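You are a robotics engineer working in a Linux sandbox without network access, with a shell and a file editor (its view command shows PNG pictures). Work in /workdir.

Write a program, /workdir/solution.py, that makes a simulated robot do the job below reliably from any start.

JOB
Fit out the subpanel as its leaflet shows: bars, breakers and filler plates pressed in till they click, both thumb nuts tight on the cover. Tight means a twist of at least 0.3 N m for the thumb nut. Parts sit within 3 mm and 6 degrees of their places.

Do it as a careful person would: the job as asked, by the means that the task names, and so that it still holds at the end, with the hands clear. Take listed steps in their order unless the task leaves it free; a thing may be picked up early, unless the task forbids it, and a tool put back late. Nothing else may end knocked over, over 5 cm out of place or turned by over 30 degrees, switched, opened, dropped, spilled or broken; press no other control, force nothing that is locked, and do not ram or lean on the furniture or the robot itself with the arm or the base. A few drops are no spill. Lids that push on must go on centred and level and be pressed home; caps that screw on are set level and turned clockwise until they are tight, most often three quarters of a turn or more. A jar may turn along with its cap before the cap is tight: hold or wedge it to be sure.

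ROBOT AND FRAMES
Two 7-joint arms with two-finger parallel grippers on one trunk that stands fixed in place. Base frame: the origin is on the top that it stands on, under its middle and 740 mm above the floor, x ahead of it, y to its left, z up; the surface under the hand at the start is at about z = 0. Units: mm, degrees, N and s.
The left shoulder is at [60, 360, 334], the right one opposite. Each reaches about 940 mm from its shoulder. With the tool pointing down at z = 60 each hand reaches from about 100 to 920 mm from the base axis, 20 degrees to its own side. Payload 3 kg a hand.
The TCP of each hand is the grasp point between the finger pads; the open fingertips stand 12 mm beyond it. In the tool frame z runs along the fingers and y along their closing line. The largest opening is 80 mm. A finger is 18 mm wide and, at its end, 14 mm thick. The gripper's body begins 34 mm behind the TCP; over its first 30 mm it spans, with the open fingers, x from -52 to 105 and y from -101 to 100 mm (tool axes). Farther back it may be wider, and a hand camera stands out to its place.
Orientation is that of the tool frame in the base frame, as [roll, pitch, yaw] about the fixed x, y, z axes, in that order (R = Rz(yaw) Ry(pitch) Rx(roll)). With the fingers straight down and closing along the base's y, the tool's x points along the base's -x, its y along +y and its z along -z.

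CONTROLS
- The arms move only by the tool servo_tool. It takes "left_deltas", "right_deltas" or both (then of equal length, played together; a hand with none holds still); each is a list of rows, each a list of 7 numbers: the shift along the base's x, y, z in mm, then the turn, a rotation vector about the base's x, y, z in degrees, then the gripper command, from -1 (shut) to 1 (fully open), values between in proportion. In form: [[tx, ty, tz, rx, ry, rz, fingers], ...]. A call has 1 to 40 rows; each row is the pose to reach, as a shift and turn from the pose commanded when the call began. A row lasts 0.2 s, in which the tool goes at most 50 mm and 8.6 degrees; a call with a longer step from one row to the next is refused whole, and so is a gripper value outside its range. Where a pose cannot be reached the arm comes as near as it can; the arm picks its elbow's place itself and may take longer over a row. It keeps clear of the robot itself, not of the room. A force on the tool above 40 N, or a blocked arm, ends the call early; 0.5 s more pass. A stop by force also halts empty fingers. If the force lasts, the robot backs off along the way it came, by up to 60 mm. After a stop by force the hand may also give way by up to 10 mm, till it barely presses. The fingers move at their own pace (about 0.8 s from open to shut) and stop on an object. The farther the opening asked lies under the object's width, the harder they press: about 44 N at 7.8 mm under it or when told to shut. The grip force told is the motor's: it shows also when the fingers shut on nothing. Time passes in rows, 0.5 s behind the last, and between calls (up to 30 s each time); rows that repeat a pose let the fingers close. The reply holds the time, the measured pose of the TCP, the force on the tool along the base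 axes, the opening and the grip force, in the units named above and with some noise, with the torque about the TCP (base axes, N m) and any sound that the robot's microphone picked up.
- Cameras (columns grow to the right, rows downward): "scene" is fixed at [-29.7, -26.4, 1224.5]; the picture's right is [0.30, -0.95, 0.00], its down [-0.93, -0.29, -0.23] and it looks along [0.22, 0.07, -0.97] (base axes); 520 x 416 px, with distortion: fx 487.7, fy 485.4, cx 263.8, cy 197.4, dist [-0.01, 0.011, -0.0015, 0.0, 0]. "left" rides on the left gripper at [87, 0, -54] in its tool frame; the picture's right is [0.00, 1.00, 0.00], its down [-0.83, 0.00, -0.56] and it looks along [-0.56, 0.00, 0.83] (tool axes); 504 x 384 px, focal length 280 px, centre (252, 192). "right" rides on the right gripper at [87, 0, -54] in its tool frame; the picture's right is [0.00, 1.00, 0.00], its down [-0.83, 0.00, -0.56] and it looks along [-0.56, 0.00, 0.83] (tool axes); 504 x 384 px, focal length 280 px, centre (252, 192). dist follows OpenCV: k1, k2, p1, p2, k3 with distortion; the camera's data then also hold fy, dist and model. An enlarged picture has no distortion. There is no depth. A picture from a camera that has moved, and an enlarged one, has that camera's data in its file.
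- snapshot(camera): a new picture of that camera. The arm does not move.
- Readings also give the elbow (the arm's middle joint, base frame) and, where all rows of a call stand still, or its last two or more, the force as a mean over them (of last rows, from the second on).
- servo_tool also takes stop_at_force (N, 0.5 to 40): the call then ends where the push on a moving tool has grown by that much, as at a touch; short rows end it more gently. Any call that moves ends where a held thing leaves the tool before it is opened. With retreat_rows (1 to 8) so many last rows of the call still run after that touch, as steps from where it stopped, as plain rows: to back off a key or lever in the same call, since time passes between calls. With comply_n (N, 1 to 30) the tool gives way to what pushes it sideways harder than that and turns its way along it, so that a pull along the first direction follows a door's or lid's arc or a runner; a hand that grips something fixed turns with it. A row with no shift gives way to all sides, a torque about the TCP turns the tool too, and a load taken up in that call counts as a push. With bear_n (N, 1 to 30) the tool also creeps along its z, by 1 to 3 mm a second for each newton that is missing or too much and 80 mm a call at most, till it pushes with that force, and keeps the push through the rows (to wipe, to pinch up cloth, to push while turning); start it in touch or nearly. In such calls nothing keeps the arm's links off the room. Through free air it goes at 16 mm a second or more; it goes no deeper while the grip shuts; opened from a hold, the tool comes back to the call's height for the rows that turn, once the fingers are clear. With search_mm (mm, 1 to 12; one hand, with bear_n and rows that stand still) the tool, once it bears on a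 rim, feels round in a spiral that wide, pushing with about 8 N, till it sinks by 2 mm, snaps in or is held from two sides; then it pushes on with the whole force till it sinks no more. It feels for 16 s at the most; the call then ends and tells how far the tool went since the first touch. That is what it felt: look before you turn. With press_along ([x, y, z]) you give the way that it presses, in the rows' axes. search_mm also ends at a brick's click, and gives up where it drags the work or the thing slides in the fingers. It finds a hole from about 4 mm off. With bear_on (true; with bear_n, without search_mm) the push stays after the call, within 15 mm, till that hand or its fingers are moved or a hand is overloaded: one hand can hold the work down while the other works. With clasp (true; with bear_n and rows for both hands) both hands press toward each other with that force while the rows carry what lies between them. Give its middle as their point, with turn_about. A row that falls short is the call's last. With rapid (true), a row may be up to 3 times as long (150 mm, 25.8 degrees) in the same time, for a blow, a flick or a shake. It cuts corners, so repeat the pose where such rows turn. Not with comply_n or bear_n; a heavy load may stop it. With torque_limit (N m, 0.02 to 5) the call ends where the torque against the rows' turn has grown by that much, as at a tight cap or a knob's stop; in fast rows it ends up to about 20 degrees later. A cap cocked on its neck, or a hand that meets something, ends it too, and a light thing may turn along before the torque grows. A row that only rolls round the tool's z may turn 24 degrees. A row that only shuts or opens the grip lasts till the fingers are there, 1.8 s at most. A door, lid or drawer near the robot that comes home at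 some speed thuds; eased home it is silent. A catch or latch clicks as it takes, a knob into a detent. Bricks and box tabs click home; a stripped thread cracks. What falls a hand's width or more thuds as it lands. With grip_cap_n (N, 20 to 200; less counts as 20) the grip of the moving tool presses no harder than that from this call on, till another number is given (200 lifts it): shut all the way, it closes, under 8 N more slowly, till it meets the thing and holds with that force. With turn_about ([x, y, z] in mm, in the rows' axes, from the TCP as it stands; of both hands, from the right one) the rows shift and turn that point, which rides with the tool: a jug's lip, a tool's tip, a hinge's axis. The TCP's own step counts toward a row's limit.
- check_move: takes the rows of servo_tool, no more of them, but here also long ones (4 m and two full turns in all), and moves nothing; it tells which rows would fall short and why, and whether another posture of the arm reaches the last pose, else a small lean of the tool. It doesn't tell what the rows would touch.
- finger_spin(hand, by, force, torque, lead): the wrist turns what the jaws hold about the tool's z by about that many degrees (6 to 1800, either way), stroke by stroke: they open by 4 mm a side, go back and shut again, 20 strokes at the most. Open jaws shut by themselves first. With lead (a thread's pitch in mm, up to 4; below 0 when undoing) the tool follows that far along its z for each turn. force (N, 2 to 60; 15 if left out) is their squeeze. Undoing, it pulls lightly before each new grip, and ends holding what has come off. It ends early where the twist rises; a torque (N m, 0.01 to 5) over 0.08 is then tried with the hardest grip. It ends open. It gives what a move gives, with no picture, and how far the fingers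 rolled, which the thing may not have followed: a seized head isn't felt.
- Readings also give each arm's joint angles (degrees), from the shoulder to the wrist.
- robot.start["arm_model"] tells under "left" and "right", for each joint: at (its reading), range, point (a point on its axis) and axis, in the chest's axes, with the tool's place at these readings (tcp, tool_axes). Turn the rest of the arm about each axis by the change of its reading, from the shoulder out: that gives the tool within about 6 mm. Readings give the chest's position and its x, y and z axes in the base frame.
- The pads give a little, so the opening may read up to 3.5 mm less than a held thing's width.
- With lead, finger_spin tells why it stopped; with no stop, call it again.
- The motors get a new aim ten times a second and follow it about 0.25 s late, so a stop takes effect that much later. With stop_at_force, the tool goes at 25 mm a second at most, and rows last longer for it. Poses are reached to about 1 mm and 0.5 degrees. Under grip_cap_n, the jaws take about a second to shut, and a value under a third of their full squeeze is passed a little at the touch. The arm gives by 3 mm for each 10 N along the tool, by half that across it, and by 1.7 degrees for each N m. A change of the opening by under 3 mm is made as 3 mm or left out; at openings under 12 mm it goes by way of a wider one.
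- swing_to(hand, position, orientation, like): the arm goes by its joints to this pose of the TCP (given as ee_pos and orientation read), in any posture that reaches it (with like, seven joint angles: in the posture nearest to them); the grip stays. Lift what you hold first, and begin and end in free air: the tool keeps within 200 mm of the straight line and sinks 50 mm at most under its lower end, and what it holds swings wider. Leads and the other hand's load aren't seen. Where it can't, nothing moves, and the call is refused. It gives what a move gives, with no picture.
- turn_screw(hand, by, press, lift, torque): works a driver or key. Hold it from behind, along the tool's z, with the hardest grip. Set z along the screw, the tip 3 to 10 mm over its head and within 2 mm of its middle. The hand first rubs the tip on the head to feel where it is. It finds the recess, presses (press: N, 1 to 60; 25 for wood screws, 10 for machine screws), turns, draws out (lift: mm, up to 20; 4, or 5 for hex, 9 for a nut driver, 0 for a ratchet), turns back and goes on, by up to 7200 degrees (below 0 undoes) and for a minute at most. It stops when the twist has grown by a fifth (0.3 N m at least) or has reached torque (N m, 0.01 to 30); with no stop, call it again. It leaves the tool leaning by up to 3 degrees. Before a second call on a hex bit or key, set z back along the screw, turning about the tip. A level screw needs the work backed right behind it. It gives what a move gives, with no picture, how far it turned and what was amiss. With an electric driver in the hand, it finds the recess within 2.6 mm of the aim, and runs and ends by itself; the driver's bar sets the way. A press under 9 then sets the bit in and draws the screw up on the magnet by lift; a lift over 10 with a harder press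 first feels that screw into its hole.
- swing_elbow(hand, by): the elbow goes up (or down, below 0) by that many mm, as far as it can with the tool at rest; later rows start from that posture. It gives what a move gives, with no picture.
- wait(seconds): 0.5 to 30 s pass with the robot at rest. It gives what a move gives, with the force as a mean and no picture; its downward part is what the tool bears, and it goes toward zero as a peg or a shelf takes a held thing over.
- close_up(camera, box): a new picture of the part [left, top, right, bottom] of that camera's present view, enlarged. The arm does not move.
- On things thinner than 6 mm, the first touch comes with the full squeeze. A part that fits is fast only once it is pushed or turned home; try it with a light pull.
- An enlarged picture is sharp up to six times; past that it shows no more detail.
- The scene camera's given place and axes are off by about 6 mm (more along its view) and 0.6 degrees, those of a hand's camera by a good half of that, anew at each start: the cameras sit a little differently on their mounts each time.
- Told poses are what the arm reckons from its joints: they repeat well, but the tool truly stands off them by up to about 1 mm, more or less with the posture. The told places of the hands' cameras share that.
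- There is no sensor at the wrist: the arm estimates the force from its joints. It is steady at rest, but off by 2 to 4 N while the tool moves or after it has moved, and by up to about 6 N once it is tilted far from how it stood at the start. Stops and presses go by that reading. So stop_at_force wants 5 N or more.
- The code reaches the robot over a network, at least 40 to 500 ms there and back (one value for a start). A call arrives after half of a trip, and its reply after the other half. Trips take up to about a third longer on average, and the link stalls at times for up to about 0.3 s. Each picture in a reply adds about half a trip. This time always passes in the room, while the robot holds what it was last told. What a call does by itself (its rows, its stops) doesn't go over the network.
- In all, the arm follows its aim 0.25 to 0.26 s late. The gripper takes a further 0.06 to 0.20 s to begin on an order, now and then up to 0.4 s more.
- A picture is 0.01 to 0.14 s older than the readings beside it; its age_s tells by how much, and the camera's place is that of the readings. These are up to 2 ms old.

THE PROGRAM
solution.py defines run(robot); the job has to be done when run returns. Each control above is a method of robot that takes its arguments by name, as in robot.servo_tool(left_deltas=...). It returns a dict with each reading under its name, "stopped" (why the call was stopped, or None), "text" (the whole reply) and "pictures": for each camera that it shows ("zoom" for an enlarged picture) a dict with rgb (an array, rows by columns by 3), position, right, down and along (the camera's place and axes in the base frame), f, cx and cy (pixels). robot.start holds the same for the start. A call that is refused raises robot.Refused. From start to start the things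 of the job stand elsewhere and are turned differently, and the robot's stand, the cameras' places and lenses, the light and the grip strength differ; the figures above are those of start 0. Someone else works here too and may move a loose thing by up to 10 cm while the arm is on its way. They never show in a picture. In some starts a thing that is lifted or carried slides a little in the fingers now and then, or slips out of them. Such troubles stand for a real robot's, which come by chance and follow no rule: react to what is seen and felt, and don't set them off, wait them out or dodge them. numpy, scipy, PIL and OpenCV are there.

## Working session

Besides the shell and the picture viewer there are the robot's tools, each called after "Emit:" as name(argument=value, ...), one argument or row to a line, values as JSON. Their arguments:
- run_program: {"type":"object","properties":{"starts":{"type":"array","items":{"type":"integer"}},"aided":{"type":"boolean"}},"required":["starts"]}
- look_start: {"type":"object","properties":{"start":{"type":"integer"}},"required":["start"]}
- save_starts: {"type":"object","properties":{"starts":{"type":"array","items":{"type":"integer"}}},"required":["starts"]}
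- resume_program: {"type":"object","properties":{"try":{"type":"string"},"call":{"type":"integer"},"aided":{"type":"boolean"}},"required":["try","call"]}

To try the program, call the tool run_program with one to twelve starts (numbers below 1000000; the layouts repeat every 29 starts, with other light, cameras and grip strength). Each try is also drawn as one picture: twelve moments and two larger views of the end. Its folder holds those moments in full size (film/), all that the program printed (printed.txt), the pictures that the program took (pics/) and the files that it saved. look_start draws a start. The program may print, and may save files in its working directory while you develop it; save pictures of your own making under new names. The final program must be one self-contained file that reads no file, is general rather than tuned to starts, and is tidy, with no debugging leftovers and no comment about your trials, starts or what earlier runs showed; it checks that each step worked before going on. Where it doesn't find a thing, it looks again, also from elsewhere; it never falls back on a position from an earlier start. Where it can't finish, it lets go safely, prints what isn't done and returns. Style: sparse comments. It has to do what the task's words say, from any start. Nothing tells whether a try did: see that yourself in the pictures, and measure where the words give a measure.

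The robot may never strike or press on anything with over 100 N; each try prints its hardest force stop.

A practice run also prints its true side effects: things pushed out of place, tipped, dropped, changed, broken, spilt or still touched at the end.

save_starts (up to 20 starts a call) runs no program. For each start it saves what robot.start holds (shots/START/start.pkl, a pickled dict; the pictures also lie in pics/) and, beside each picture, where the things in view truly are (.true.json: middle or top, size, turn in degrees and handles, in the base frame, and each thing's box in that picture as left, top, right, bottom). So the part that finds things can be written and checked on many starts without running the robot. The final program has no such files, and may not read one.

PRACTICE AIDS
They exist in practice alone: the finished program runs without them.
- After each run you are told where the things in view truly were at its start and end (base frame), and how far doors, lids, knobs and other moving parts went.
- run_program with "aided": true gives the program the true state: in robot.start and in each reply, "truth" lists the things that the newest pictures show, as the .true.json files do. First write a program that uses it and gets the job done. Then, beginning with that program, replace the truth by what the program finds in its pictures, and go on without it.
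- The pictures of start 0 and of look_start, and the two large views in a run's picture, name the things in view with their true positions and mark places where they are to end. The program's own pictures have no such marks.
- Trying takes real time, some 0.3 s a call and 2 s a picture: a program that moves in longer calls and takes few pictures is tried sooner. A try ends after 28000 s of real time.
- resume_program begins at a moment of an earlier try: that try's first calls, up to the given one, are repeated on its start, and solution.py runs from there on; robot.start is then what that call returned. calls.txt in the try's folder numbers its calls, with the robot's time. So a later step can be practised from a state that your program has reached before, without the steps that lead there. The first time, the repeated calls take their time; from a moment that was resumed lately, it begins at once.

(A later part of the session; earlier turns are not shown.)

```bash
cd /workdir && cat src/h_room.py src/k_job.py
```

```text
# ---------------------------------------------------------------- taking stock

LOOKOUTS = [(520, 330), (220, 330), (220, 60), (520, 60), (540, -200), (220, -200), (220, -450), (540, -450)]
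FAR_LOOKOUTS = [(380, -560), (380, -320), (100, -150), (380, -70), (680, -300), (400, 200), (100, 150), (600, 520), (280, 600)]
TILTING = (50, 50, 1, 1, 1, 50)


class Room:
    """What is known of the bench and the things on it, and the looking that keeps it so."""

    def __init__(self, robot, names):
        self.things, readings = [BENCH, *STANDS], dict(robot.start)
        self.arms = self.left, self.right = [Arm(robot, hand, readings, self.things) for hand in HANDS]
        self.left.other, self.right.other = self.right, self.left
        self.wanted, self.panel = collections.Counter(names), None
        self.doubts = []

    def others(self, *but):
        return [thing for thing in self.things if thing not in but]

    def named(self, *names):
        return [thing for thing in self.things if thing.name in names]

    def missing(self):
        return self.wanted - collections.Counter(thing.name for thing in self.things + [arm.load for arm in self.arms if arm.load])

    def forget(self, part):
        self.things.remove(part)
        self.doubts.append(part)

    def face(self, point, distance, **ways):
        """Looks at the point with the nearer arm, or else with the other; None if neither can."""
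        for arm in self.arms if point[1] > 60 else self.arms[::-1]:
            with contextlib.suppress(Setback):
                arm.face(np.array(point, float), distance, **ways)
                return arm

    def best_fit(self, name, poses, views, slack=RESTING):
        """The best fit of a large thing to the views, with how well they bear it out as its trust."""
        found = []
        for pose in poses:
            thing = Thing(name, pose)
            thing.pose, share = fit(thing, views, self.things, slack, (20, 14, 10, 6, 4, 3))
            thing.trust = share * max(agreement(view, thing, self.things)[0] for view in views)
            found.append(thing)
        return max(found, key=TRUST)

    def find_large(self, name, views, spot, spread, slack=RESTING, **options):
        rough = [Thing(name, search(view, name, spot, self.things, spread, **options)[0][1]) for view in views]
        poses = [search(view, name, thing.middle, self.things, 60, **options)[0][1] for view, thing in zip(views, rough)]
        return self.best_fit(name, poses, views, slack)

    def find_panel(self):
        views = []
        for x, near, far in ((340, -40, 300), (480, 60, 200), (220, 100, 140), (400, -300, 500)):
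            for arm, y in ((self.left, far), (self.right, near)):
                arm.face((x, y, 0), 520, yaws=(0, -30, 30), leans=(10,))
                views.append(arm.look())
                arm.eye.learn_bench([view for view in views if view.eye is arm.eye])
            self.panel = self.find_large("panel", views[-2:], (x, (near + far) / 2), 330, yaws=range(0, 360, 12))
            if self.panel.trust > 0.15:
                self.things.append(self.panel)
                return
        raise Setback("the subpanel was not found")

    def find_leaflet(self):
        x, y, _ = self.panel.middle
        views = [arm.look() for side in (-30, 90) if (arm := self.face((x + 330, y + side, 100), 470, yaws=(0, -30, 30), leans=(25, 12)))]
        poses = [shift(x + back, y + side) @ turn(Z, -90) @ turn(X, 62) for back in range(190, 330, 40) for side in range(-80, 201, 40)]
        leaflet = self.best_fit("leaflet", poses, views)
        self.things.append(leaflet)
        return leaflet, views

    def calibrate(self, arm):
        views = []
        for yaw, lean, distance, along in ((90, 6, 440, 80), (90, 34, 190, -30), (0, 34, 430, -80), (0, 6, 200, 0),
                                           (-90, 6, 440, -80), (-90, 34, 190, 30), (-180, 15, 400, 80), (-180, 20, 200, 0)):
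            yaw = yaw if arm is self.left else -yaw
            with contextlib.suppress(Setback):
                arm.face(apply(self.panel.pose, (along, 0, 40)), distance, yaws=(yaw, yaw - 20, yaw + 20), leans=(lean,))
                views += [arm.look(apply(self.panel.pose, (x, 0, 30)), 200) for x in (-70, 70)]
        if len(views) < 8:
            raise Setback(f"the {arm.hand} camera cannot see the subpanel from enough sides")
        fits = [calibrate(self.panel.at(self.panel.pose @ shift(x)), views) for x in (0, -PITCH, PITCH)]
        _, self.panel.pose, arm.eye.error = max(fits, key=operator.itemgetter(0))

    def find_cover(self):
        for spot in (*[part.middle for part in self.doubts], (350, 500), (350, 350), (300, 680), (400, 150), (400, -100), (400, -350)):
            arm = self.face((*spot[:2], 0), 500)
            if not arm:
                continue
            view = arm.look()
            floors = (14, 45, 75) if np.linalg.norm(spot[:2] - self.panel.middle[:2]) < 200 else (14,)
            cover = max((self.find_large("cover", [view], spot, 330, TILTING, floor=floor) for floor in floors), key=TRUST)
            if cover.trust > 0.15:
                sides = ((-90, -60, -120, -30, -150), (90, 60, 120, 30, 150))
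                views = [view] + [arm.look(cover.middle, 400) for yaws in sides if (arm := self.face(cover.middle, 380, yaws=yaws, leans=(25,)))]
                cover.pose, share = fit(cover, views, self.things, FREE, (20, 14, 10, 6, 4, 2, 1))
                if share > 0.35:
                    self.things.append(cover)
                    if not self.named("rest"):
                        self.things.append(self.find_large("rest", views, cover.middle, 150))
                    return

    def take_stock(self, spot, height=450.0):
        """Checks the known parts round a spot, and enlarges each patch there that may be another one."""
        arm = self.face((*spot[:2], 0), height)
        if not arm:
            return
        wide, names = arm.look(), [name for name in KEY_PAINTS if self.wanted[name]]

        def steep(point):
            return np.linalg.norm((point - wide.pose[:3, 3])[:2]) < 0.75 * wide.pose[2, 3]

        for part in self.named(*names):
            match, _, sight = agreement(wide, part, self.others(part))
            if steep(part.middle) and sight > 0.8 and match < 0.6:
                self.things.remove(part)
                self.things += filter(None, [locate(arm.look(part.middle), [part.name], part.middle, self.things, hint=part)])
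        for paint in dict.fromkeys(KEY_PAINTS[name] for name in names):
            for patch in spots(wide, paint, self.things)[:8]:
                if steep(patch) and all(thing.distance(patch) > 4 for thing in self.things):
                    alike = [name for name in names if KEY_PAINTS[name] == paint]
                    self.things += filter(None, [locate(arm.look(patch), alike, patch, self.things)])
        for name in names:
            for spare in sorted(self.named(name), key=TRUST, reverse=True)[self.wanted[name]:]:
                self.things.remove(spare)

    def get_bearings(self):
        self.find_panel()
        leaflet, views = self.find_leaflet()
        for arm in self.arms[::-1]:
            self.calibrate(arm)
        leaflet.pose = fit(leaflet, views, self.others(leaflet), reaches=(10, 6, 3))[0]
        self.find_cover()
        for spot in LOOKOUTS:
            self.take_stock(spot)
        self.search_on(FAR_LOOKOUTS)

    def search_on(self, lookouts, height=380.0):
        for spot in lookouts:
            if self.missing().keys() - {"cover"}:
                self.take_stock(spot, height)

    def find_tumbled(self, part):
        """Looks for a missing part on top of other things or against them, first widely and then closely."""
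        if not self.missing()[part.name]:
            return
        for distance, size in ((340, 400), (250, 190)):
            spot = np.r_[part.middle[:2], min(part.middle[2], 60)]
            views = [arm.look(spot, size) for yaw in (0, 120, 240)
                     if (arm := self.face(spot, distance, yaws=(yaw, yaw - 30, yaw + 30), leans=(22,)))]
            if not views:
                return
            part = tumbled(views, part.name, self.things)
        if part.trust > 0.25:
            self.things.append(part)

    def account(self, name):
        """Looks again wherever something went amiss, and all over if no part of this name is known."""
        if self.missing()["cover"] and (self.doubts or name == "cover"):
            self.find_cover()
        doubts, self.doubts = self.doubts, []
        for part in doubts:
            self.take_stock(part.middle, 340)
            if part.name in KEY_PAINTS and self.missing()[part.name]:
                self.search_on(part.middle + 110 * np.array([X, Y, -X, -Y]))
                self.find_tumbled(part)
        if not self.named(name):
            self.search_on(np.array(LOOKOUTS + FAR_LOOKOUTS) + CHANCE.uniform(-60, 60, 2))
            self.find_tumbled(Thing(name, self.panel.pose @ shift(CHANCE.uniform(-100, 100))))
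        if not self.named(name):
            raise Setback(f"no {name} was found")


# ---------------------------------------------------------------- the job

# The leaflet's steps: each part, and where it goes in the subpanel's frame.
STEPS = [("white bar", (-HOLDER_X, HOLDER_Y, HOLDER_Z)),
         ("green bar", (HOLDER_X, HOLDER_Y, HOLDER_Z)),
         ("main breaker", (SLOTS[:2].mean(), ROW_Y, PLATE_Z)),
         *[(f"{colour} breaker", (x, ROW_Y, PLATE_Z)) for colour, x in zip(("red", "blue", "blue", "yellow", "red", "blue"), SLOTS[2:])],
         ("cover", (0, 0, RIM_Z + 1)),
         *[("thumb nut", (x, STUD_Y, RIM_Z + 4)) for x in (-STUD_X, STUD_X)],
         *[("filler plate", (x, ROW_Y, RIM_Z - 3.5)) for x in SLOTS[8:]]]
LEAD_IN = {"bar": 14, "breaker": 17, "cover": 28, "nut": 22, "plate": 12}
TIGHT, THREAD = 0.6, 1.0


class Fitter(Handler):
    """Works through the leaflet."""

    def __init__(self, robot):
        super().__init__(robot, [name for name, _ in STEPS])
        self.faults = []

    def puts(self, part, place, choices):
        """The ways in which an arm can put the part in its place with one of these grasps."""
        seats = twins(part.at(self.panel.pose @ shift(*place)))
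        return holds(self.arms, [(seat, grasp) for grasp in choices if can_seat(part, grasp) for seat in seats], self.things, 6, 0.2)

    def sight_panel(self, arm, place):
        """The subpanel's pose as this arm sees it from where it stands."""
        view = arm.look(apply(self.panel.pose, place), 200)
        pose, share = fit(self.panel, [view], self.others(self.panel) + [arm.held], (3, 3, 0.3, 0.02, 0.02, 0.3),
                          (4, 3, 2, 1.2, 0.8), self.panel.pose @ shift(*place))
        return pose if share > 0.45 else self.panel.pose

    def aim(self, arm, target):
        """The tool pose that brings the load to the target, as it now sits in the fingers."""
        self.gauge(arm)
        if not can_seat(arm.load, arm.grasp):
            raise Setback(f"the {arm.load.name} has slid in the fingers")
        return target @ inverse(arm.load.pose)

    def press_home(self, arm, tool):
        arm.clicked = False
        arm.feel(above(tool, -3), 1, 7)
        if arm.pose[2, 3] > tool[2, 3] + 4:
            arm.bear(20, search_mm=3)
        if not arm.clicked and arm.pose[2, 3] < tool[2, 3] + 4:
            arm.bear(30)
            if not arm.clicked:
                arm.feel(above(arm.pose, -2), 0.5, 6, hold=2)
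        arm.ease()
        if not arm.clicked:
            raise Setback(f"the {arm.load.name} did not click")

    def lay_on(self, arm, tool):
        arm.feel(above(tool, -3), 1, 7)
        if arm.pose[2, 3] > tool[2, 3] + 4:
            arm.bear(12, search_mm=4)
        arm.ease()
        if arm.pose[2, 3] > tool[2, 3] + 4:
            raise Setback("the cover did not go over the studs")

    def screw_on(self, arm, tool):
        arm.feel(above(tool, 5), 0.5, 6)
        arm.bear(10, search_mm=3)
        arm.move(stepped(arm.pose, np.r_[0, 0, 0, -90 * Z]), 16, bear_n=6, turn_about=(arm.held.middle - arm.pose[:3, 3]).tolist())
        arm.ease()
        self.gauge(arm)
        if arm.held.pose[2, 3] > STUD_TOP - 5:
            raise Setback("the thumb nut did not go onto its stud")
        nut, arm.load, tight = arm.held, None, 0
        for _ in range(12):
            told = arm.call("finger_spin", hand=arm.hand, by=1800, force=35, torque=TIGHT, lead=THREAD)["text"]
            arm.opening = arm.width
            if re.search("(on|hold) nothing", told):
                self.doubts.append(nut)
                raise Setback("the thumb nut came off its stud")
            tight += bool(re.search("twist at the wrist rose|turns too hard", told))
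            if tight == 2:
                return
        self.faults.append("a thumb nut was not felt to get tight")

    def seat(self, put, place):
        arm, part, kind = put.arm, put.arm.load, put.arm.load.kind
        with self.working(arm, put.pose @ inverse(arm.load.pose)):
            self.aim(arm, put.pose)
            panel = self.sight_panel(arm, place)
            target = panel @ inverse(self.panel.pose) @ put.pose
            aside = shift(*3 * panel[:3, 0] * (kind in ("breaker", "plate")))
            for height in (75, LEAD_IN[kind] + 5):
                arm.feel(above(aside @ target @ inverse(arm.load.pose), height), hold=1)
            tool = self.aim(arm, target)
            arm.feel(above(tool, LEAD_IN[kind]), 2, 15, hold=2)
            if arm.pose[2, 3] > tool[2, 3] + LEAD_IN[kind] + 8:
                raise Setback(f"something is in the way of the {arm.load.name}")
            {"cover": self.lay_on, "nut": self.screw_on}.get(kind, self.press_home)(arm, tool)
            if arm.load:
                self.release(arm, 8)
            self.panel.shape = self.panel.shape.joined(part.shape, place)
            self.wanted[part.name] -= 1

    def next_moves(self, name, arm, grasp, puts):
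        """How many more grasps the part needs before it goes in, and the one that puts it in, if that is the next."""
        for put in puts:
            if put.arm is arm and put.grasp is grasp:
                return 0, put
        if stands_it_up(name, grasp):
            return 1, None
        for least in (12, 7, 3) if not name.endswith("breaker") else ():
            for put in puts:
                if put.arm is not arm and elbow_room(grasp, put.grasp) > least:
                    return 1.6 - least / 20, put
        return 2, None

    def best_pick(self, part, puts):
        picks = holds(self.arms, [(squared(part), grasp) for grasp in grasps(part.name)], self.others(part), 16, 2.5)
        for pick in picks if puts else ():
            moves, put = self.next_moves(part.name, pick.arm, pick.grasp, puts)
            pick.cost += 5 * moves + (put or puts[0]).cost
        return min(picks, key=COST, default=None)

    def restage(self, arm, puts):
        """Sets the load down so that the next grasp is as good as can be."""
        part, upright, spots = arm.load, stands_it_up(arm.load.name, arm.grasp), self.free_spots(arm.load)
        rests = [rest for rest, _ in RESTS.get(part.kind, [(np.eye(4), 1)]) if np.abs(rest).max(0).min() > 0.97]
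        as_held, found = DOWN @ part.pose, []
        for rest in [*rests, as_held]:
            if found and (upright or rest is as_held):
                break
            poses = [squared(part.at(settled(part.shape, twin @ shift(*-part.shape.middle)))) for twin in twins(part.at(rest))[:2]]
            if rest is as_held:
                poses = [max(above(rest, 14), settled(part.shape, rest), key=lambda pose: pose[2, 3])]
            poses = np.array([shift(*spot[:2]) @ turn(Z, yaw) @ pose for spot in spots for yaw in range(0, 360, 30) for pose in poses])
            poses = poses[gaps(poses, part.shape, self.others(BENCH)) > 12][:120]
            for drop in holds([arm], [(pose, arm.grasp) for pose in poses], self.things, 14, -1)[:10 if upright else 5]:
                pick = self.best_pick(part.at(drop.pose), puts)
                drop.cost += (pick.cost if pick else 50) + apart(arm.held.pose, drop.pose)[1] / 200
                found.append(drop)
        if not found:
            raise Setback(f"no place to set the {part.name} down")
        self.set_down(arm, min(found, key=COST).pose)

    def fetch(self, name, puts):
        """Picks up a part of this name, or else slides one to where it can be picked up, or else clears its neighbour away."""
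        parts = self.named(name)
        picks = [(pick, part) for part in parts if (pick := self.best_pick(part, puts))]
        if picks:
            return self.pick(*min(picks, key=lambda choice: choice[0].cost))
        for part in parts:
            if way := best_drag(self.arms, part, self.others(part)):
                return self.drag(part, *way)
        for other in sorted(self.named(*KEY_PAINTS), key=lambda other: np.linalg.norm(other.middle - parts[0].middle))[:4]:
            if pick := self.best_pick(other, []):
                return self.pick(pick, other)
        raise Setback(f"no way to get hold of the {name}")

    def advance(self, name, place):
        """Makes the next move toward putting a part in its place."""
        arm = next((arm for arm in self.arms if arm.load), None)
        if arm:
            self.check_load(arm)
            if arm.load.name != name:
                return self.restage(arm, [])
        puts = self.puts(Thing(name, np.eye(4)), place, grasps(name) + ([arm.grasp] if arm else []))
        if not arm:
            self.account(name)
            return self.fetch(name, puts)
        moves, put = self.next_moves(name, arm, arm.grasp, puts)
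        if not put or len(arm.failed) % 3 == 2:
            self.restage(arm, puts)
        elif moves:
            self.hand_over(arm, put.grasp)
        else:
            self.seat(put, place)

    def put_in(self, name, place):
        count, trouble = self.wanted[name], "it took too many moves"
        for arm in self.arms:
            arm.failed, arm.refused = [], []
        for _ in range(30):
            try:
                self.advance(name, place)
            except Setback as setback:
                trouble = setback
            if self.wanted[name] < count:
                return
        raise Setback(trouble)

    def stand_back(self):
        for arm in self.arms * 4:
            with contextlib.suppress(Setback):
                self.check_load(arm)
                if arm.load:
                    self.restage(arm, [])
        for arm in self.arms:
            if arm.load:
                with contextlib.suppress(Setback), arm.dip():
                    arm.feel(above(arm.pose, -arm.pose[2, 3]), force=7)
                    self.things.append(self.release(arm))
        for arm in self.arms * 2:
            with contextlib.suppress(Setback):
                arm.park()


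def run(robot):
    fitter, steps = Fitter(robot), list(STEPS)
    try:
        fitter.get_bearings()
        while steps:
            fitter.put_in(*steps[0])
            steps.pop(0)
    except Setback as setback:
        fitter.faults.append(f"{setback}, so these are not fitted: {', '.join(name for name, _ in steps)}")
    fitter.stand_back()
    print(f"Not done: {'; '.join(fitter.faults)}." if fitter.faults else "The subpanel is fitted out.")
```

```bash
cd /workdir && W=700 ./sm.py '026*'; cat src/x_dev.py
```

```text
026_start88 t=2451 ........ | WB135 G <149 is not where it was> .G <165 lies differently> pdpdG <221 lies differently> phs | GB267 G <283 lies differently> G <295 lies differently> ps | MB320 pdpdps | RB395 pdps | BB444 pdps | BB493 pdp <534 was missed> .pdps | YB586 pdpdps | RB659 pdpdps | BB737 pdpdps | C814 ps | TN840 ps | TN873 ps | FP904 ps | FP926 pdps END cpu 283.07 calls 984 :: The subpanel is fitted out.
026_start89 t=842 ........ | WB145 pdpdpdpdpdpdpdpdpdpdpdpdpdpdpd END cpu 174.17 calls 449 :: Not done: it took too many moves, so these are not fitted: white bar, green bar, main breaker, red breaker, bl
026_start90 t=3011 ................. 
    AUDIT MISSED ('main breaker', (642.0, 25.0, 25.0))
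    | WB170 p <181 was missed> .pdpdpd <251 lies differently> Gphs <301 has slid in the fingers> dps | GB337 phs | MB384 .....pdpdps | RB482 pdpdps <546 the right arm did not get through: stopp> <546 slipped out of the fingers> .pdpdps <618 the right arm did not get through: stopp> <618 slipped out of the fingers> .ps [43N@647] | BB649 pdps | BB701 p <712 was missed> .p <730 was missed> .p ... 9 Gpdpdps | RB901 Gpdpdps | BB989 p <999 was missed> .p <1017 was missed> .pdpdps | C1099 ps | TN1128 ps [47N@1160] <1162 came off its stud> .....ps <1239 did not go onto its stud> dpdpdpdpdpdpdpdpdpdpdpdpdpd END cpu 549.65 calls 1513 :: Not done: the thumb nut did not go onto its stud, so these are not fitted: thumb nut, thumb nut, filler plate,
026_start92 t=2795 ........ 
    AUDIT BAD white bar [440.93 271.39   7.41] 0.4 102.0 96 0.61
    
    AUDIT BAD filler plate [159.94  16.69  11.  ] 6.69 180.0 0 0.85
    | WB136 pdG <172 lies differently> phdp <219 lies differently> p <230 slipped out of the fingers> .ps | GB259 phs | MB307 pdps | RB357 pdps | BB406 pdps | BB461 pdps | YB517 pdps | RB565 p <576 was missed> .p <595 was missed> .pd <620 the left arm did not get through: stoppe> <620 slipped out of the fingers> .p < ... o its stud> dpdpdp <1092 slipped out of the fingers> .....pdpdpdpdpdp <1234 slipped out of the fingers> .....p <1272 lies differently> phs <1322 did not go onto its stud> s <1337 did not go onto its stud> dpd END cpu 440.81 calls 1372 :: Not done: the thumb nut did not go onto its stud, so these are not fitted: thumb nut, thumb nut, filler plate,
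026_start93 t=852 ........ 
    AUDIT BAD filler plate [ 161.56 -104.54   11.  ] 9.61 0.0 0 0.91
    
    AUDIT BAD filler plate [ 251.06 -168.86   11.  ] 11.33 0.0 0 0.89
    
    AUDIT BAD white bar [484.2  274.44   7.41] 10.76 102.0 102 0.61
    
    AUDIT BAD red breaker [430.7  -47.74  12.55] 8.36 90.0 90 0.65
    
    AUDIT BAD thumb nut [515.18 363.26   9.  ] 12.81 0.0 0 0.5
    
    AUDIT BAD thumb nut [442.47  85.6    9.  ] 10.53 0.0 0 0.72
    
    AUDIT BAD green bar [ ... 35 lies differently> p <339 lies differently> p <343 lies differently> p <351 was missed> .p <359 lies differently> p <371 slipped out of the fingers> .pdp <406 lies differently> pdpd <448 lies differently> pd END cpu 213.23 calls 474 :: Not done: the white bar lies differently, so these are not fitted: white bar, green bar, main breaker, red bre
026_start94 t=1142 ................. 
    AUDIT MISSED ('red breaker', (139.0, 203.0, 12.0))
    
    AUDIT MISSED ('filler plate', (327.0, -37.0, 11.0))
    | WB183 G <194 is not where it was> .p <202 is not where it was> .....p <235 is not where it was> .....pdpd <312 is not where it was> .....p <350 is not where it was> .p <363 lies differently> p <371 is not where it was> ...p <396 is not where it was> .p <411 is not where it was> .pd <442 lies differently> ph <469 was not pas ... assed over> h <573 was not passed over> h <586 was not passed over> h <599 was not passed over> h <612 was not passed over> h <625 was not passed over> h <638 was not passed over> h <651 was not passed over> d END cpu 226.28 calls 667 :: Not done: the white bar was not passed over, so these are not fitted: white bar, green bar, main breaker, red 
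026_start95 t=1968 ........ | WB153 pdGphs | GB231 phs | MB279 pdps | RB328 ps | BB352 pdps | BB401 p <412 was missed> .pdps | YB463 Gpdpdps | RB552 pdps | BB601 pdpdps | C672 ps | TN695 ps | TN725 ps | FP757 ps | FP786 pdps END cpu 215.79 calls 846 :: The subpanel is fitted out.
026_start96 t=1033 ........ | WB141 G <154 lies differently> G <165 lies differently> pdGphs <245 did not click> s <247 has slid in the fingers> dpdpdpdpdpdpdpdpdpdpd END cpu 226.06 calls 462 :: Not done: the white bar has slid in the fingers, so these are not fitted: white bar, green bar, main breaker, 
026_start97 t=1170 ........ | WB150 pdpdpdp <235 slipped out of the fingers> .pdpdpdpd <313 slipped out of the fingers> .pdpdpdpdpdpdpdpd END cpu 304.27 calls 484 :: Not done: the thumb nut slipped out of the fingers, so these are not fitted: white bar, green bar, main breake
026_start100 t=1229 ........ | WB148 phs | GB190 p <198 was missed> .p <216 was missed> .p <236 was missed> .p <258 was missed> .p <276 was missed> .p <294 was missed> .p <316 was missed> .p <335 was missed> .p <356 was missed> .p <374 was missed> .p <394 was missed> .p <413 was missed> .p <431 was missed> .p <453 was missed> .p <474 was missed> .p <495 was missed> .p <513 was missed> .p <532 was missed> .p <548 swing_to was refused: it found no way th> p <553 swing_to was refused: ... s refused: it found no way th> p <564 was missed> .p <585 was missed> .p <603 was missed> .p <621 was missed> .p <639 was missed> .p <657 was missed> .p <678 was missed> .p <699 was missed> .p <721 was missed> END cpu 175.93 calls 726 :: Not done: the green bar was missed, so these are not fitted: green bar, main breaker, red breaker, blue breake
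026_start105 t=1123 .......... | WB166 phs | GB215 G [40N@223] <226 is not where it was> .Gp <255 swing_to was refused: it found no way th> p <256 swing_to was refused: it found no way th> p <258 swing_to was refused: it found no way th> p <259 swing_to was refused: it found no way th> p <260 swing_to was refused: it found no way th> p <265 swing_to was refused: it found no way th> G <278 lies differently> p <286 was missed> .p <305 was missed> .G <329 lies differently> Gp <350 was ... as missed> .p <505 was missed> .p <524 was missed> .p <540 swing_to was refused: it found no way th> p <546 was missed> .p <565 was missed> .p <584 was missed> .p <600 swing_to was refused: it found no way th> END cpu 182.98 calls 605 :: Not done: swing_to was refused: it found no way there; nothing moved, so these are not fitted: green bar, main
026_start106 t=2789 ................. 
    AUDIT MISSED ('white bar', (485.0, 241.0, 7.0))
    
    AUDIT MISSED ('green bar', (425.0, 3.0, 7.0))
    
    AUDIT MISSED ('thumb nut', (416.0, 290.0, 9.0))
    | WB261 ................. <410 no white bar was found> ................. <552 no white bar was found> ................. <702 no white bar was found> .................pd <861 something lies where the part was to go> d <870 something lies where the part was to go> d <882 is not wh ... 1220 no white bar was found> ................. <1356 no white bar was found> ................. <1500 no white bar was found> ................. <1642 no white bar was found> .................pdpdpdpdpdpdpdpdpd END cpu 843.51 calls 1953 :: Not done: no white bar was found, so these are not fitted: white bar, green bar, main breaker, red breaker, bl


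import time, pickle, traceback, sys
LOG=open('log.txt','w')
def log(*a):
    with np.printoptions(precision=2,suppress=True,linewidth=200): print(*[round(float(x),2) if isinstance(x,(float,np.floating)) else x for x in a],file=LOG,flush=True)
def v6(T): return between(np.eye(4),T)
PICS=open('pics.pkl','wb'); TRUTH={}; NCALL=[0]
NAMES={'white neutral bar':'white bar','green ground bar':'green bar','white main breaker':'main breaker','subpanel cover':'cover','cover rest':'rest','subpanel leaflet':'leaflet'}
_call=Arm.call
def _logged(s,control,**a):
    NCALL[0]+=1
    who='<'.join(f.name for f in traceback.extract_stack()[-2:-5:-1])
    try: r=_call(s,control,**a); NCALL[0]+='left the tool' in (r['stopped'] or '')
    except Setback as e:
        log('#',NCALL[0],s.hand[0],who,'REFUSED',e,s.joints.tolist(),np.round(a.get('like',0),1).tolist(),s.other.joints.tolist()); NCALL[0]-=1; raise
    if control in('snapshot','close_up'):
        TRUTH['last']=r.get('truth',[])
        pickle.dump(dict(n=NCALL[0],who=who,hand=s.hand,truth=TRUTH['last'],error=s.eye.error,bench=s.eye.bench,width=s.width,joints=s.joints,things=[(t.name,t.pose,t.shape.blocks if t.name=='panel' else None) for t in s.things[5:]],load=s.load and (s.load.name,s.load.pose)),PICS); PICS.flush()
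        for t in r.get('truth',[]): TRUTH[(NAMES.get(t['name'],t['name']),tuple(t['centre']))]=t
        log('#',NCALL[0],s.hand[0],who,control)
    else:
        ex=[l for l in r['text'].split('\n') if l and not l.startswith(('t:','left_','right_','chest','left joints','right joints'))]
        log('#',NCALL[0],s.hand[0],who,r.get('t'),s.reading('ee_pos'),'F',s.reading('wrist_force'),'w',s.width,{k:v for k,v in a.items() if not k.endswith('deltas') and k not in('hand','position','orientation','like')} or '',*ex)
    return r
Arm.call=_logged
def spy(owner,name,show):
    f=getattr(owner,name) if owner else globals()[name]
    def g(*a,**k):
        t=time.process_time(); r=f(*a,**k); log('  ',name,f'{time.process_time()-t:.1f}s',*show(r,*a)); return r
    if owner: setattr(owner,name,g)
    else: globals()[name]=g
def th(t): return (t.name,t.middle,'z',t.pose[:3,2],'x',t.pose[:3,0],t.trust) if t else (None,)
spy(None,'locate',lambda r,v,n,s,*a:(n,np.array(s),'->',*th(r)))
spy(None,'tumbled',lambda r,*a:th(r))
spy(Room,'best_fit',lambda r,*a:th(r))
spy(Room,'calibrate',lambda r,s,arm:(v6(arm.eye.error),v6(s.panel.pose)))
def dump(room,f='world.pkl'):
    pickle.dump(dict(things=[(t.name,t.pose,t.shape.blocks if t.name=="panel" else None) for t in room.things[5:]],wanted=room.wanted,doubts=[(t.name,t.pose) for t in room.doubts],eyes=[(a.eye.error,a.eye.bench) for a in room.arms],loads=[a.load and (a.load.name,a.load.pose,a.grasp.width) for a in room.arms],truth=TRUTH),open(f,'wb'))
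def audit(room):
    seen=set()
    for t in room.things[6:]:
        c=[(np.linalg.norm((t.middle-k[1])[:2]),k) for k in TRUTH if k!='last' and k[0]==t.name]
        d,k=min(c) if c else (999,None)
        tilt=np.degrees(np.arccos(np.clip(t.pose[2,2],-1,1)))
        if d<15: seen.add(k)
        if t.name!='leaflet': log('AUDIT','ok' if d<6 and abs(tilt-TRUTH[k]['tilt'])<3 else 'BAD',t.name,t.middle,d,tilt,k and TRUTH[k]['tilt'],t.trust)
    for k in TRUTH:
        if k!='last' and k[0] in KEY_PAINTS and k not in seen: log('AUDIT MISSED',k)
_fit=fit; SHARES=[]
def fit(*a,**k):
    r=_fit(*a,**k); SHARES.append(r[1]); return r
_gauge=Handler.gauge
def gauge(s,arm): SHARES.clear(); return _gauge(s,arm)
Handler.gauge=gauge
spy(Handler,'gauge',lambda r,s,arm:(r,SHARES[0],max(SHARES),*(gr(arm.grasp)[1:] if arm.load else ())))
spy(Fitter,'sight_panel',lambda r,s,arm,*a:(SHARES[-1],between(s.panel.pose,r)))
_route=Arm.route
def route(s,goal):
    try: return _route(s,goal)
    except Setback: log('NOROUTE',s.hand,s.joints.tolist(),goal.round(1).tolist(),s.other.joints.tolist()); raise
Arm.route=route
def restore(room,w):
    room.things+=[Thing(n,p,f and Shape(*f) or None) for n,p,f in w['things']]; room.panel=room.named('panel')[0]
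    if 'wanted' in w: room.wanted=w['wanted']; room.doubts=[Thing(*d) for d in w.get('doubts',[]) if len(d)==2]
    for a,(e,b),l in zip(room.arms,w['eyes'],w['loads']): a.eye.error=e; a.eye.bench=b; a.load=l and Thing(*l[:2]); a.grasp=l and Grasp(inverse(l[1]),l[2]); a.opening=0 if l else a.width
def pre(owner,name,show):
    f=getattr(owner,name)
    def g(*a,**k):
        log('>>',name,*show(*a)); return f(*a,**k)
    setattr(owner,name,g)
def gr(g): return (g.width,g.pose[:3,3],g.pose[:3,2])
pre(Handler,'pick',lambda s,h,p:(p.name,p.middle,h.arm.hand,h.cost,*gr(h.grasp)))
pre(Handler,'hand_over',lambda s,a,g:gr(g))
pre(Handler,'set_down',lambda s,a,p:(p[:3,3],p[:3,2]))
pre(Fitter,'seat',lambda s,p,pl:(p.arm.load.name,p.arm.hand,p.cost,(p.pose@p.grasp.pose)[:3,0]))
pre(Handler,'drag',lambda s,p,h,q:(p.name,p.middle,h.arm.hand,h.cost,between(h.pose,q),*gr(h.grasp)))
pre(Room,'take_stock',lambda s,p,*a:(np.array(p[:2]),list(s.missing()) if len(s.missing())<3 else ''))
pre(Fitter,'put_in',lambda s,n,p:(n,'call',NCALL[0],'t',s.left.readings['t']))
_adv=Fitter.advance
def advance(s,*a):
    try: return _adv(s,*a)
    except Setback as e: log('SETBACK',NCALL[0],e); raise
    finally: dump(s,f'w{NCALL[0]}.pkl')
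Fitter.advance=advance
_gb=Room.get_bearings
def get_bearings(s): _gb(s); audit(s) if TRUTH.get('last') else 0; dump(s); dump(s,f'w{NCALL[0]}.pkl')
Room.get_bearings=get_bearings
_run=run
def run(robot):
    try: _run(robot)
    except Exception: log('CRASH',*[l for l in traceback.format_exc().split('\n') if '~~' not in l][-6:]); print('CRASH')
    log('END cpu',time.process_time(),'calls',NCALL[0])
_init=Room.__init__
def init(s,robot,*a):
    if robot.start['t']>0:
        s0=pickle.load(open('/workdir/shots/0/start.pkl','rb')); robot.start['pictures']=s0['pictures']; robot.start.setdefault('arm_model',s0['arm_model'])
    _init(s,robot,*a)
Room.__init__=init
def resume(run,n):
    NCALL[0]=n; w=pickle.load(open(f'/workdir/runs/{run}/w{n}.pkl','rb'))
    Room.get_bearings=lambda s:restore(s,w); del STEPS[:14-sum(w['wanted'].values())]
```

```bash
cd /workdir && for s in 88 89 90 92 93 94 95 96 97 100 105 106; do echo "== $s"; grep -E "^   (best_fit|calibrate)" runs/026_start$s/log.txt | head -4 | sed -E 's/  */ /g' | cut -c1-170 | grep -v leaflet; done
```

```text
== 88
 best_fit 1.4s panel [325.04 203.24 40.51] z [0. 0. 1.] x [ 0. -1. 0.] 0.41
 calibrate 8.7s [ 0.52 -3.07 4.78 -0.16 -0.22 0.39] [324.91 199.88 0.26 -0.04 -0.07 -90.4 ]
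 calibrate 8.9s [ 0.71 -0.1 -1.52 0.12 -0.23 0.17] [324.73 200.51 0.18 0.06 -0.02 -90.05]
== 89
 best_fit 1.5s panel [324.51 101.26 40.5 ] z [0. 0. 1.] x [ 0.01 -1. 0. ] 0.39
 calibrate 9.8s [ 0.35 0.78 2.55 0.02 -0.08 -0.08] [324.25 101.18 0.11 0.03 -0.03 -89.92]
 calibrate 11.7s [-0.97 -3.41 3.36 -0.06 -0.06 0.07] [324.25 100.03 0.05 -0.18 0.11 -89.98]
== 90
 best_fit 1.6s panel [325.18 199.83 40.49] z [ 0. -0. 1.] x [ 0. -1. -0.] 0.31
 calibrate 8.9s [ 1.81 -4.31 -7.08 -0.18 -0.05 0.32] [323.96 200.93 0.18 -0.02 0.04 -90.16]
 calibrate 8.9s [ 1.16 1.07 0.9 -0.2 0.01 0.22] [325.02 199.67 0.2 -0.05 0.07 -90.06]
== 92
 best_fit 1.5s panel [323.64 198.37 40.49] z [ 0. -0. 1.] x [ 0. -1. -0.] 0.35
 calibrate 8.8s [ 0.06 -1.12 -9.44 -0.22 -0.14 0.96] [325.66 198.71 0.07 -0.14 0.01 -90.73]
 calibrate 8.9s [ 0.83 -0.84 0.95 -0.08 0.11 -0. ] [324.93 200.45 0.12 -0.01 0.12 -90.06]
== 93
 best_fit 1.5s panel [332.79 200.15 40.5 ] z [0. 0. 1.] x [-0. -1. 0.] 0.26
 calibrate 8.8s [-15.61 0.94 2.89 0.24 2.75 0.36] [333.7 198.22 -0.03 0.03 0.01 -90.47]
 calibrate 10.0s [-2.97 1.85 2.2 0.08 0.13 0.67] [324.29 199.85 -0.03 -0.08 0.09 -90.07]
== 94
 best_fit 1.6s panel [322.43 202.11 40.51] z [0. 0. 1.] x [ 0. -1. 0.] 0.22
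 calibrate 8.6s [ 0.69 2.51 3.47 0.03 -0.38 0.37] [323.39 200.02 0.19 -0.1 -0.09 -90.29]
 calibrate 9.0s [-2.39 2.71 -0.39 0.18 0.18 -0.17] [325.15 199.71 0.2 -0.21 -0.03 -89.93]
== 95
 best_fit 1.4s panel [325.43 2.14 40.51] z [-0. -0. 1.] x [ 0. -1. -0.] 0.38
 calibrate 11.4s [-2.17 -0.07 6.06 -0.13 -0.18 0.3 ] [325.77 1.13 0.2 -0.17 0.12 -89.96]
 calibrate 11.8s [-1.01 -0.37 -3.44 0.04 0.07 -0.07] [324.76 -0.14 0.3 -0.17 0.01 -89.98]
== 96
 best_fit 1.5s panel [322.59 199.79 40.5 ] z [ 0. -0. 1.] x [ 0. -1. -0.] 0.39
 calibrate 8.8s [ 0.9 1.28 8.43 0.06 -0.13 0.34] [324.72 198.8 0.09 -0.09 -0.04 -90.32]
 calibrate 9.1s [-0.13 0.59 -7.53 -0.35 0.08 0.17] [324.7 199.38 0.08 0.06 0.01 -90.14]
== 97
 best_fit 1.4s panel [321.91 -0.08 40.49] z [ 0. -0. 1.] x [-0. -1. -0.] 0.44
 calibrate 11.7s [ 0.29 -1.65 1.43 -0.43 -0.18 -0.09] [325.53 0.88 0.18 -0.1 0.15 -90.08]
 calibrate 11.6s [-1.43 -1.79 -3.78 -0.44 0.43 -0.09] [324.5 0.9 0.13 -0.09 0.14 -90.15]
== 100
 best_fit 1.3s panel [323.74 -0.28 40.5 ] z [ 0. -0. 1.] x [ 0. -1. -0.] 0.37
 calibrate 11.5s [-3.75 0.86 -7.96 0.42 0.37 0.18] [323.33 -0.78 0.05 -0.18 0.04 -90.01]
 calibrate 11.8s [-1.44 0.37 -3.93 -0.35 0.36 0.28] [324.65 -0.32 0.05 -0.23 0.11 -90. ]
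== 105
 best_fit 1.5s panel [328.86 97.97 40.5 ] z [ 0. -0. 1.] x [-0. -1. -0.] 0.37
 calibrate 11.5s [ 0.42 1.15 -0.11 0.26 -0.07 0.03] [325.76 98.66 0.23 -0.25 0.05 -90.12]
 calibrate 11.8s [ 2.64 -0.64 -2.67 0.29 0.31 -0.42] [325.18 100.2 0.24 -0.2 0.1 -89.94]
== 106
 best_fit 1.1s panel [278.45 97.59 40.49] z [0. 0. 1.] x [ 0.01 -1. 0. ] 0.35
 calibrate 9.9s [ 1.36 -3.34 0.67 -0.41 0.27 -0.24] [275.86 99.82 0.18 -0.06 0.01 -89.74]
 calibrate 11.6s [ 1.24 2.82 7.34 -0.03 -0.34 -0.74] [275.85 101.01 0.25 -0.22 0.15 -89.51]
```

```bash
cd /workdir && cat src/d_view.py
```

```text
# ---------------------------------------------------------------- pictures and edge fitting

# Each paint against the bench, in logarithms: least, usual and most brightness, then red over green and green over blue.
LOOKS = np.array([
    [-0.9, 0.0, 0.25, 0.0, 0.0],
    [-4.0, -0.9, -0.3, -0.06, -0.11],
    [0.1, 0.45, 2.0, -0.05, -0.08],
    [-1.5, -0.32, 0.3, 0.9, -0.05],
    [-1.5, -0.2, 0.3, -0.42, -0.63],
    [-1.3, -0.13, 0.7, 0.15, 1.15],
    [-1.5, -0.3, 0.3, -0.62, 0.3],
    [-1.3, -0.08, 0.7, 0.17, 0.66],
    [-1.0, -0.2, 0.7, 0.45, 0.35],
    [-0.5, 0.1, 0.5, -0.09, -0.135],
    [-0.7, 0.08, 0.4, 0.15, 0.24],
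    [-1.0, 0.1, 2.0, -0.05, -0.1],
    [-9.0, 0.0, 9.0, 0.0, 0.0],
])
TINTS = np.exp(LOOKS[:, [1, 3, 4]] @ np.array([[3, 3, 3], [2, -1, -1], [1, 1, -2]]) / 3)
NEUTRAL = np.array([-0.06, -0.11])
NEAR = 150.0


def tones(rgb):
    logs = np.log(rgb + 6.0)
    return logs.mean(-1), -np.diff(logs, axis=-1)


class Eye:
    """A hand's camera: how it truly sits on its mount, and how it sees the bench's colour."""

    MOUNT = np.array([[0, -0.8268, -0.5625, 87], [1, 0, 0, 0], [0, -0.5625, 0.8268, -54], [0, 0, 0, 1]])

    def __init__(self):
        self.error = np.eye(4)
        self.bench = np.array([140.0, 130.0, 115.0])

    def learn_bench(self, views):
        ground = np.stack(np.meshgrid(np.arange(60, 600, 8), np.arange(-560, 700, 8), [0]), -1)[:, :, 0]
        colours = np.concatenate([sample(view.smooth, view.project(ground))[view.inside(view.project(ground))]
                                  for view in views])
        hues = tones(colours)[1]
        mode = np.median(hues, 0)
        for _ in range(10):
            near = np.linalg.norm(hues - mode, axis=1) < 0.04
            mode = hues[near].mean(0)
        self.bench = colours[near].mean(0)


class View:
    def __init__(self, picture, eye, opening=80.0):
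        self.eye, self.rgb, self.focal = eye, picture["rgb"], picture["f"]
        self.centre = np.array([picture["cx"], picture["cy"]]) - 0.5
        self.size = np.array(self.rgb.shape[1::-1])
        self.told = shift(*picture["position"])
        self.told[:3, :3] = np.transpose([picture["right"], picture["down"], picture["along"]])
        self.smooth = cv2.GaussianBlur(self.rgb.astype(np.float32), (0, 0), 1.0)
        self.fingers = Thing("fingers", self.told @ inverse(Eye.MOUNT), Shape(*finger_blocks(opening, 1.0)))

    @property
    def pose(self):
        return self.told @ self.eye.error

    def project(self, points, pose=None):
        local = apply(inverse(self.pose if pose is None else pose), points)
        return self.centre + self.focal * local[..., :2] / np.maximum(local[..., 2:], 1)

    def rays(self, pixels):
        flat = (pixels - self.centre) / self.focal
        return unit(np.concatenate([flat, np.ones_like(flat[..., :1])], -1)) @ self.pose[:3, :3].T

    def inside(self, pixels, margin=2):
        return ((pixels >= margin) & (pixels <= self.size - 1 - margin)).all(-1)

    def misfits(self):
        """For each paint a picture of how badly the pixels match it, from 0 to 1."""
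        (light, hue), (bench_light, bench_hue) = tones(self.smooth), tones(self.eye.bench)
        light, hue = (light - bench_light).astype(np.float32), (hue - bench_hue).astype(np.float32)
        for _ in range(3):
            bare = (np.linalg.norm(hue, axis=2) < 0.045) & (light > -1.2) & (light < 0.6)
            if bare.mean() > 0.2:
                hue -= hue[bare].mean(0)
        bare = bare.astype(np.float32)
        blurred = [cv2.GaussianBlur(cv2.resize(v, None, fx=1 / 8, fy=1 / 8, interpolation=cv2.INTER_AREA), (0, 0),
                                    min(self.focal / 45, 25)) for v in (light * bare, bare)]
        light -= cv2.resize(blurred[0] / (blurred[1] + 0.02), self.size)
        noise = 0.02 + 1.2 / (self.smooth.mean(2) + 6)
        glare = np.clip((self.smooth.max(2) - 235) / 15, 0, 1)
        out = []
        for paint, (least, _, most, *usual) in enumerate(LOOKS[:ANY].astype(np.float32)):
            off, width = hue - usual, noise
            if RED <= paint <= COPPER:
                vivid = (usual - NEUTRAL).astype(np.float32)
                off = off - np.clip(off @ vivid / (vivid @ vivid), -0.5, 0.5)[..., None] * vivid
                width = noise + 0.06 * np.linalg.norm(vivid)
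            elif paint == BLACK:
                width = noise + 0.15 * np.maximum(0, -0.5 - light) + 0.4 * np.maximum(0, -1.2 - light)
            square = (off ** 2).sum(2) / width ** 2 + ((light - np.clip(light, least, most)) / 0.12) ** 2
            misfit = np.clip((square - 1) / 8, 0, 1)
            out.append((misfit * (1 - 0.8 * glare) if paint in (WHITE, YELLOW, BRASS, METAL) else misfit).astype(np.float32))
        out[BRASS] = np.minimum(out[BRASS], out[WHITE] + 0.4)
        return out + [np.full_like(light, 0.3)]


def sample(image, pixels):
    return cv2.remap(image, pixels.astype(np.float32), None, cv2.INTER_LINEAR, borderMode=cv2.BORDER_REPLICATE)


@dataclass
class Edges:
    """Edge points of a model, and where across each the picture shows that edge."""
    view: View
    points: np.ndarray
    normals: np.ndarray
    found: np.ndarray
    scale: np.ndarray
    weight: np.ndarray

    def misses(self, pose, camera=None):
        pixels = self.view.project(apply(pose, self.points), camera)
        return ((pixels - self.found) * self.normals).sum(1) / self.scale


def find_edges(view, thing, others, reach):
    """Looks for each visible change of paint, and from nearby for each crease, within `reach` mm of where the model has it."""
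    local, ways = thing.shape.edges
    points, origin = apply(thing.pose, local), view.pose[:3, 3]
    across = np.cross(unit(points - origin), ways @ thing.pose[:3, :3].T)
    keep = view.inside(view.project(points), 6) & (np.linalg.norm(across, axis=1) > 0.3)
    local, points, across = local[keep], points[keep], unit(across[keep])
    scene = [thing, view.fingers, *others]
    distance, near = np.linalg.norm(points - origin, axis=1), np.linalg.norm(thing.middle - origin) < NEAR
    (depth_a, paint_a, hit_a), (depth_b, paint_b, hit_b) = (
        cast(scene, origin, unit(points + side * across - origin)) for side in (-0.25, 0.25))
    hidden_a, hidden_b = depth_a < distance - 2, depth_b < distance - 2
    crease = (np.abs(depth_a + depth_b - 2 * distance) > 0.2) & near
    keep = (((paint_a != paint_b) | crease) & ((hit_a == 0) | (hit_b == 0)) & (hit_a != 1) & (hit_b != 1)
            & ~(hidden_a & hidden_b) & ~(hidden_a & (hit_a != 0)) & ~(hidden_b & (hit_b != 0)))
    local, points, across, paint_a, paint_b = (v[keep] for v in (local, points, across, paint_a, paint_b))
    pixels = view.project(points)
    normals = view.project(points + across) - pixels
    tangents = unit(view.project(points + np.cross(across, unit(points - origin))) - pixels)
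    normals -= tangents * (normals * tangents).sum(1, keepdims=True)
    scale, normals = np.linalg.norm(normals, axis=1), unit(normals)
    if not len(points):
        return Edges(view, local, normals, pixels, scale, scale)
    count = int(np.clip(reach * np.median(scale), 2, 30)) * 2 + 2
    steps = np.arange(-count, count + 1) / 2
    lines = pixels[:, None] + steps[:, None] * normals[:, None]
    strips = [sample(view.smooth, lines + k * tangents[:, None]) / view.eye.bench for k in (-1.5, 0, 1.5)]
    profile = sum(strips) / 3
    slope = np.gradient(profile, 0.5, axis=1)
    response = np.einsum("nkc,nc->nk", slope, unit(TINTS[paint_b] - TINTS[paint_a]))
    vague = (np.maximum(paint_a, paint_b) >= METAL) | (np.minimum(paint_a, paint_b) == TABLE) & np.isin(paint_a + paint_b, (BRASS, GREY))
    vague |= near & ((paint_a == BLACK) == (paint_b == BLACK))
    response[vague] = np.linalg.norm(slope[vague], axis=2)
    if near:
        response = (response - np.linalg.norm(strips[2] - strips[0], axis=2) / 3) / np.minimum(1, 0.2 + profile.mean(2))
    best = (response * np.exp(-0.5 * (2 * steps / count) ** 2))[:, 1:-1].argmax(1) + 1
    before, peak, after = (response[np.arange(len(best)), best + k] for k in (-1, 0, 1))
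    offset = steps[best] + np.clip(0.25 * (after - before) / np.maximum(2 * peak - before - after, 1e-6), -0.75, 0.75)
    weight = np.clip(peak / 0.06 - 0.2, 0, 1) * (np.abs(best - count) < count - 1) * np.where(vague, 0.6, 1)
    return Edges(view, local, normals, pixels + offset[:, None] * normals, scale, weight)


RESTING, FREE = (50, 50, 0.02, 0.02, 0.02, 50), (50,) * 6


def nudged(pose, step, pivot):
    return pivot @ stepped(np.eye(4), step) @ inverse(pivot) @ pose


def fit(thing, views, others, slack=RESTING, reaches=(4, 2.5, 1.5, 1), pivot=None):
    """The pose that lays the model's edges on the pictures', and the share of the edges that were found there."""
    step, pivot, share = np.zeros(6), shift(*thing.middle) if pivot is None else pivot, 0.0
    for reach in reaches:
        found = [find_edges(view, thing.at(nudged(thing.pose, step, pivot)), others, reach) for view in views]
        weight = np.concatenate([edges.weight for edges in found])
        if weight.sum() < 8:
            return thing.pose, 0.0

        def misses(trial):
            return np.concatenate([edges.misses(nudged(thing.pose, trial, pivot)) for edges in found])

        step = robust_solve(misses, step, weight, reach / 4, slack)
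        tolerance = np.concatenate([np.maximum(0.7, 0.8 / edges.scale) for edges in found])
        normals = np.concatenate([edges.normals for edges in found])
        rarity = (normals @ np.linalg.inv(normals.T @ normals + (5 + 0.05 * len(normals)) * np.eye(2)) * normals).sum(1)
        share = np.average((np.abs(misses(step)) < tolerance) & (weight > 0.1), weights=rarity)
    return nudged(thing.pose, step, pivot), share


def robust_solve(misses, guess, weight, spread, slack):
    """Gauss-Newton with Cauchy weights; `slack` is how far each unknown may plausibly lie from zero."""
    miss = misses(guess)
    jacobian = np.transpose([(misses(guess + 0.01 * probe) - miss) / 0.01 for probe in np.eye(len(guess))])
    prior, step = 1 / np.square(slack), np.zeros(len(guess))
    for width in (4 * spread, 2 * spread, spread, spread, spread):
        trust = weight / (1 + ((miss + jacobian @ step) / width) ** 2)
        step = -np.linalg.solve(jacobian.T * trust @ jacobian + np.diag(prior), jacobian.T * trust @ miss + prior * guess)
    return guess + step


def calibrate(panel, views):
    """Fits the mount of the views' camera and the panel's pose together; gives the share of edges found, and both."""
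    eye, pivot = views[0].eye, shift(*panel.middle)
    eye.error, slack = np.eye(4), np.r_[RESTING, 10, 10, 10, 1, 1, 1]
    for reach in (8, 6, 4, 2.5, 1.5, 1, 1):
        found = [find_edges(view, panel, [BENCH], reach) for view in views]

        def misses(trial):
            pose, error = nudged(panel.pose, trial[:6], pivot), stepped(eye.error, trial[6:])
            return np.concatenate([edges.misses(pose, edges.view.told @ error) for edges in found])

        step = robust_solve(misses, np.zeros(12), np.concatenate([edges.weight for edges in found]), reach / 4, slack)
        panel.pose, eye.error = nudged(panel.pose, step[:6], pivot), stepped(eye.error, step[6:])
    return fit(panel, views, [BENCH], reaches=(1,))[1], panel.pose, eye.error
```

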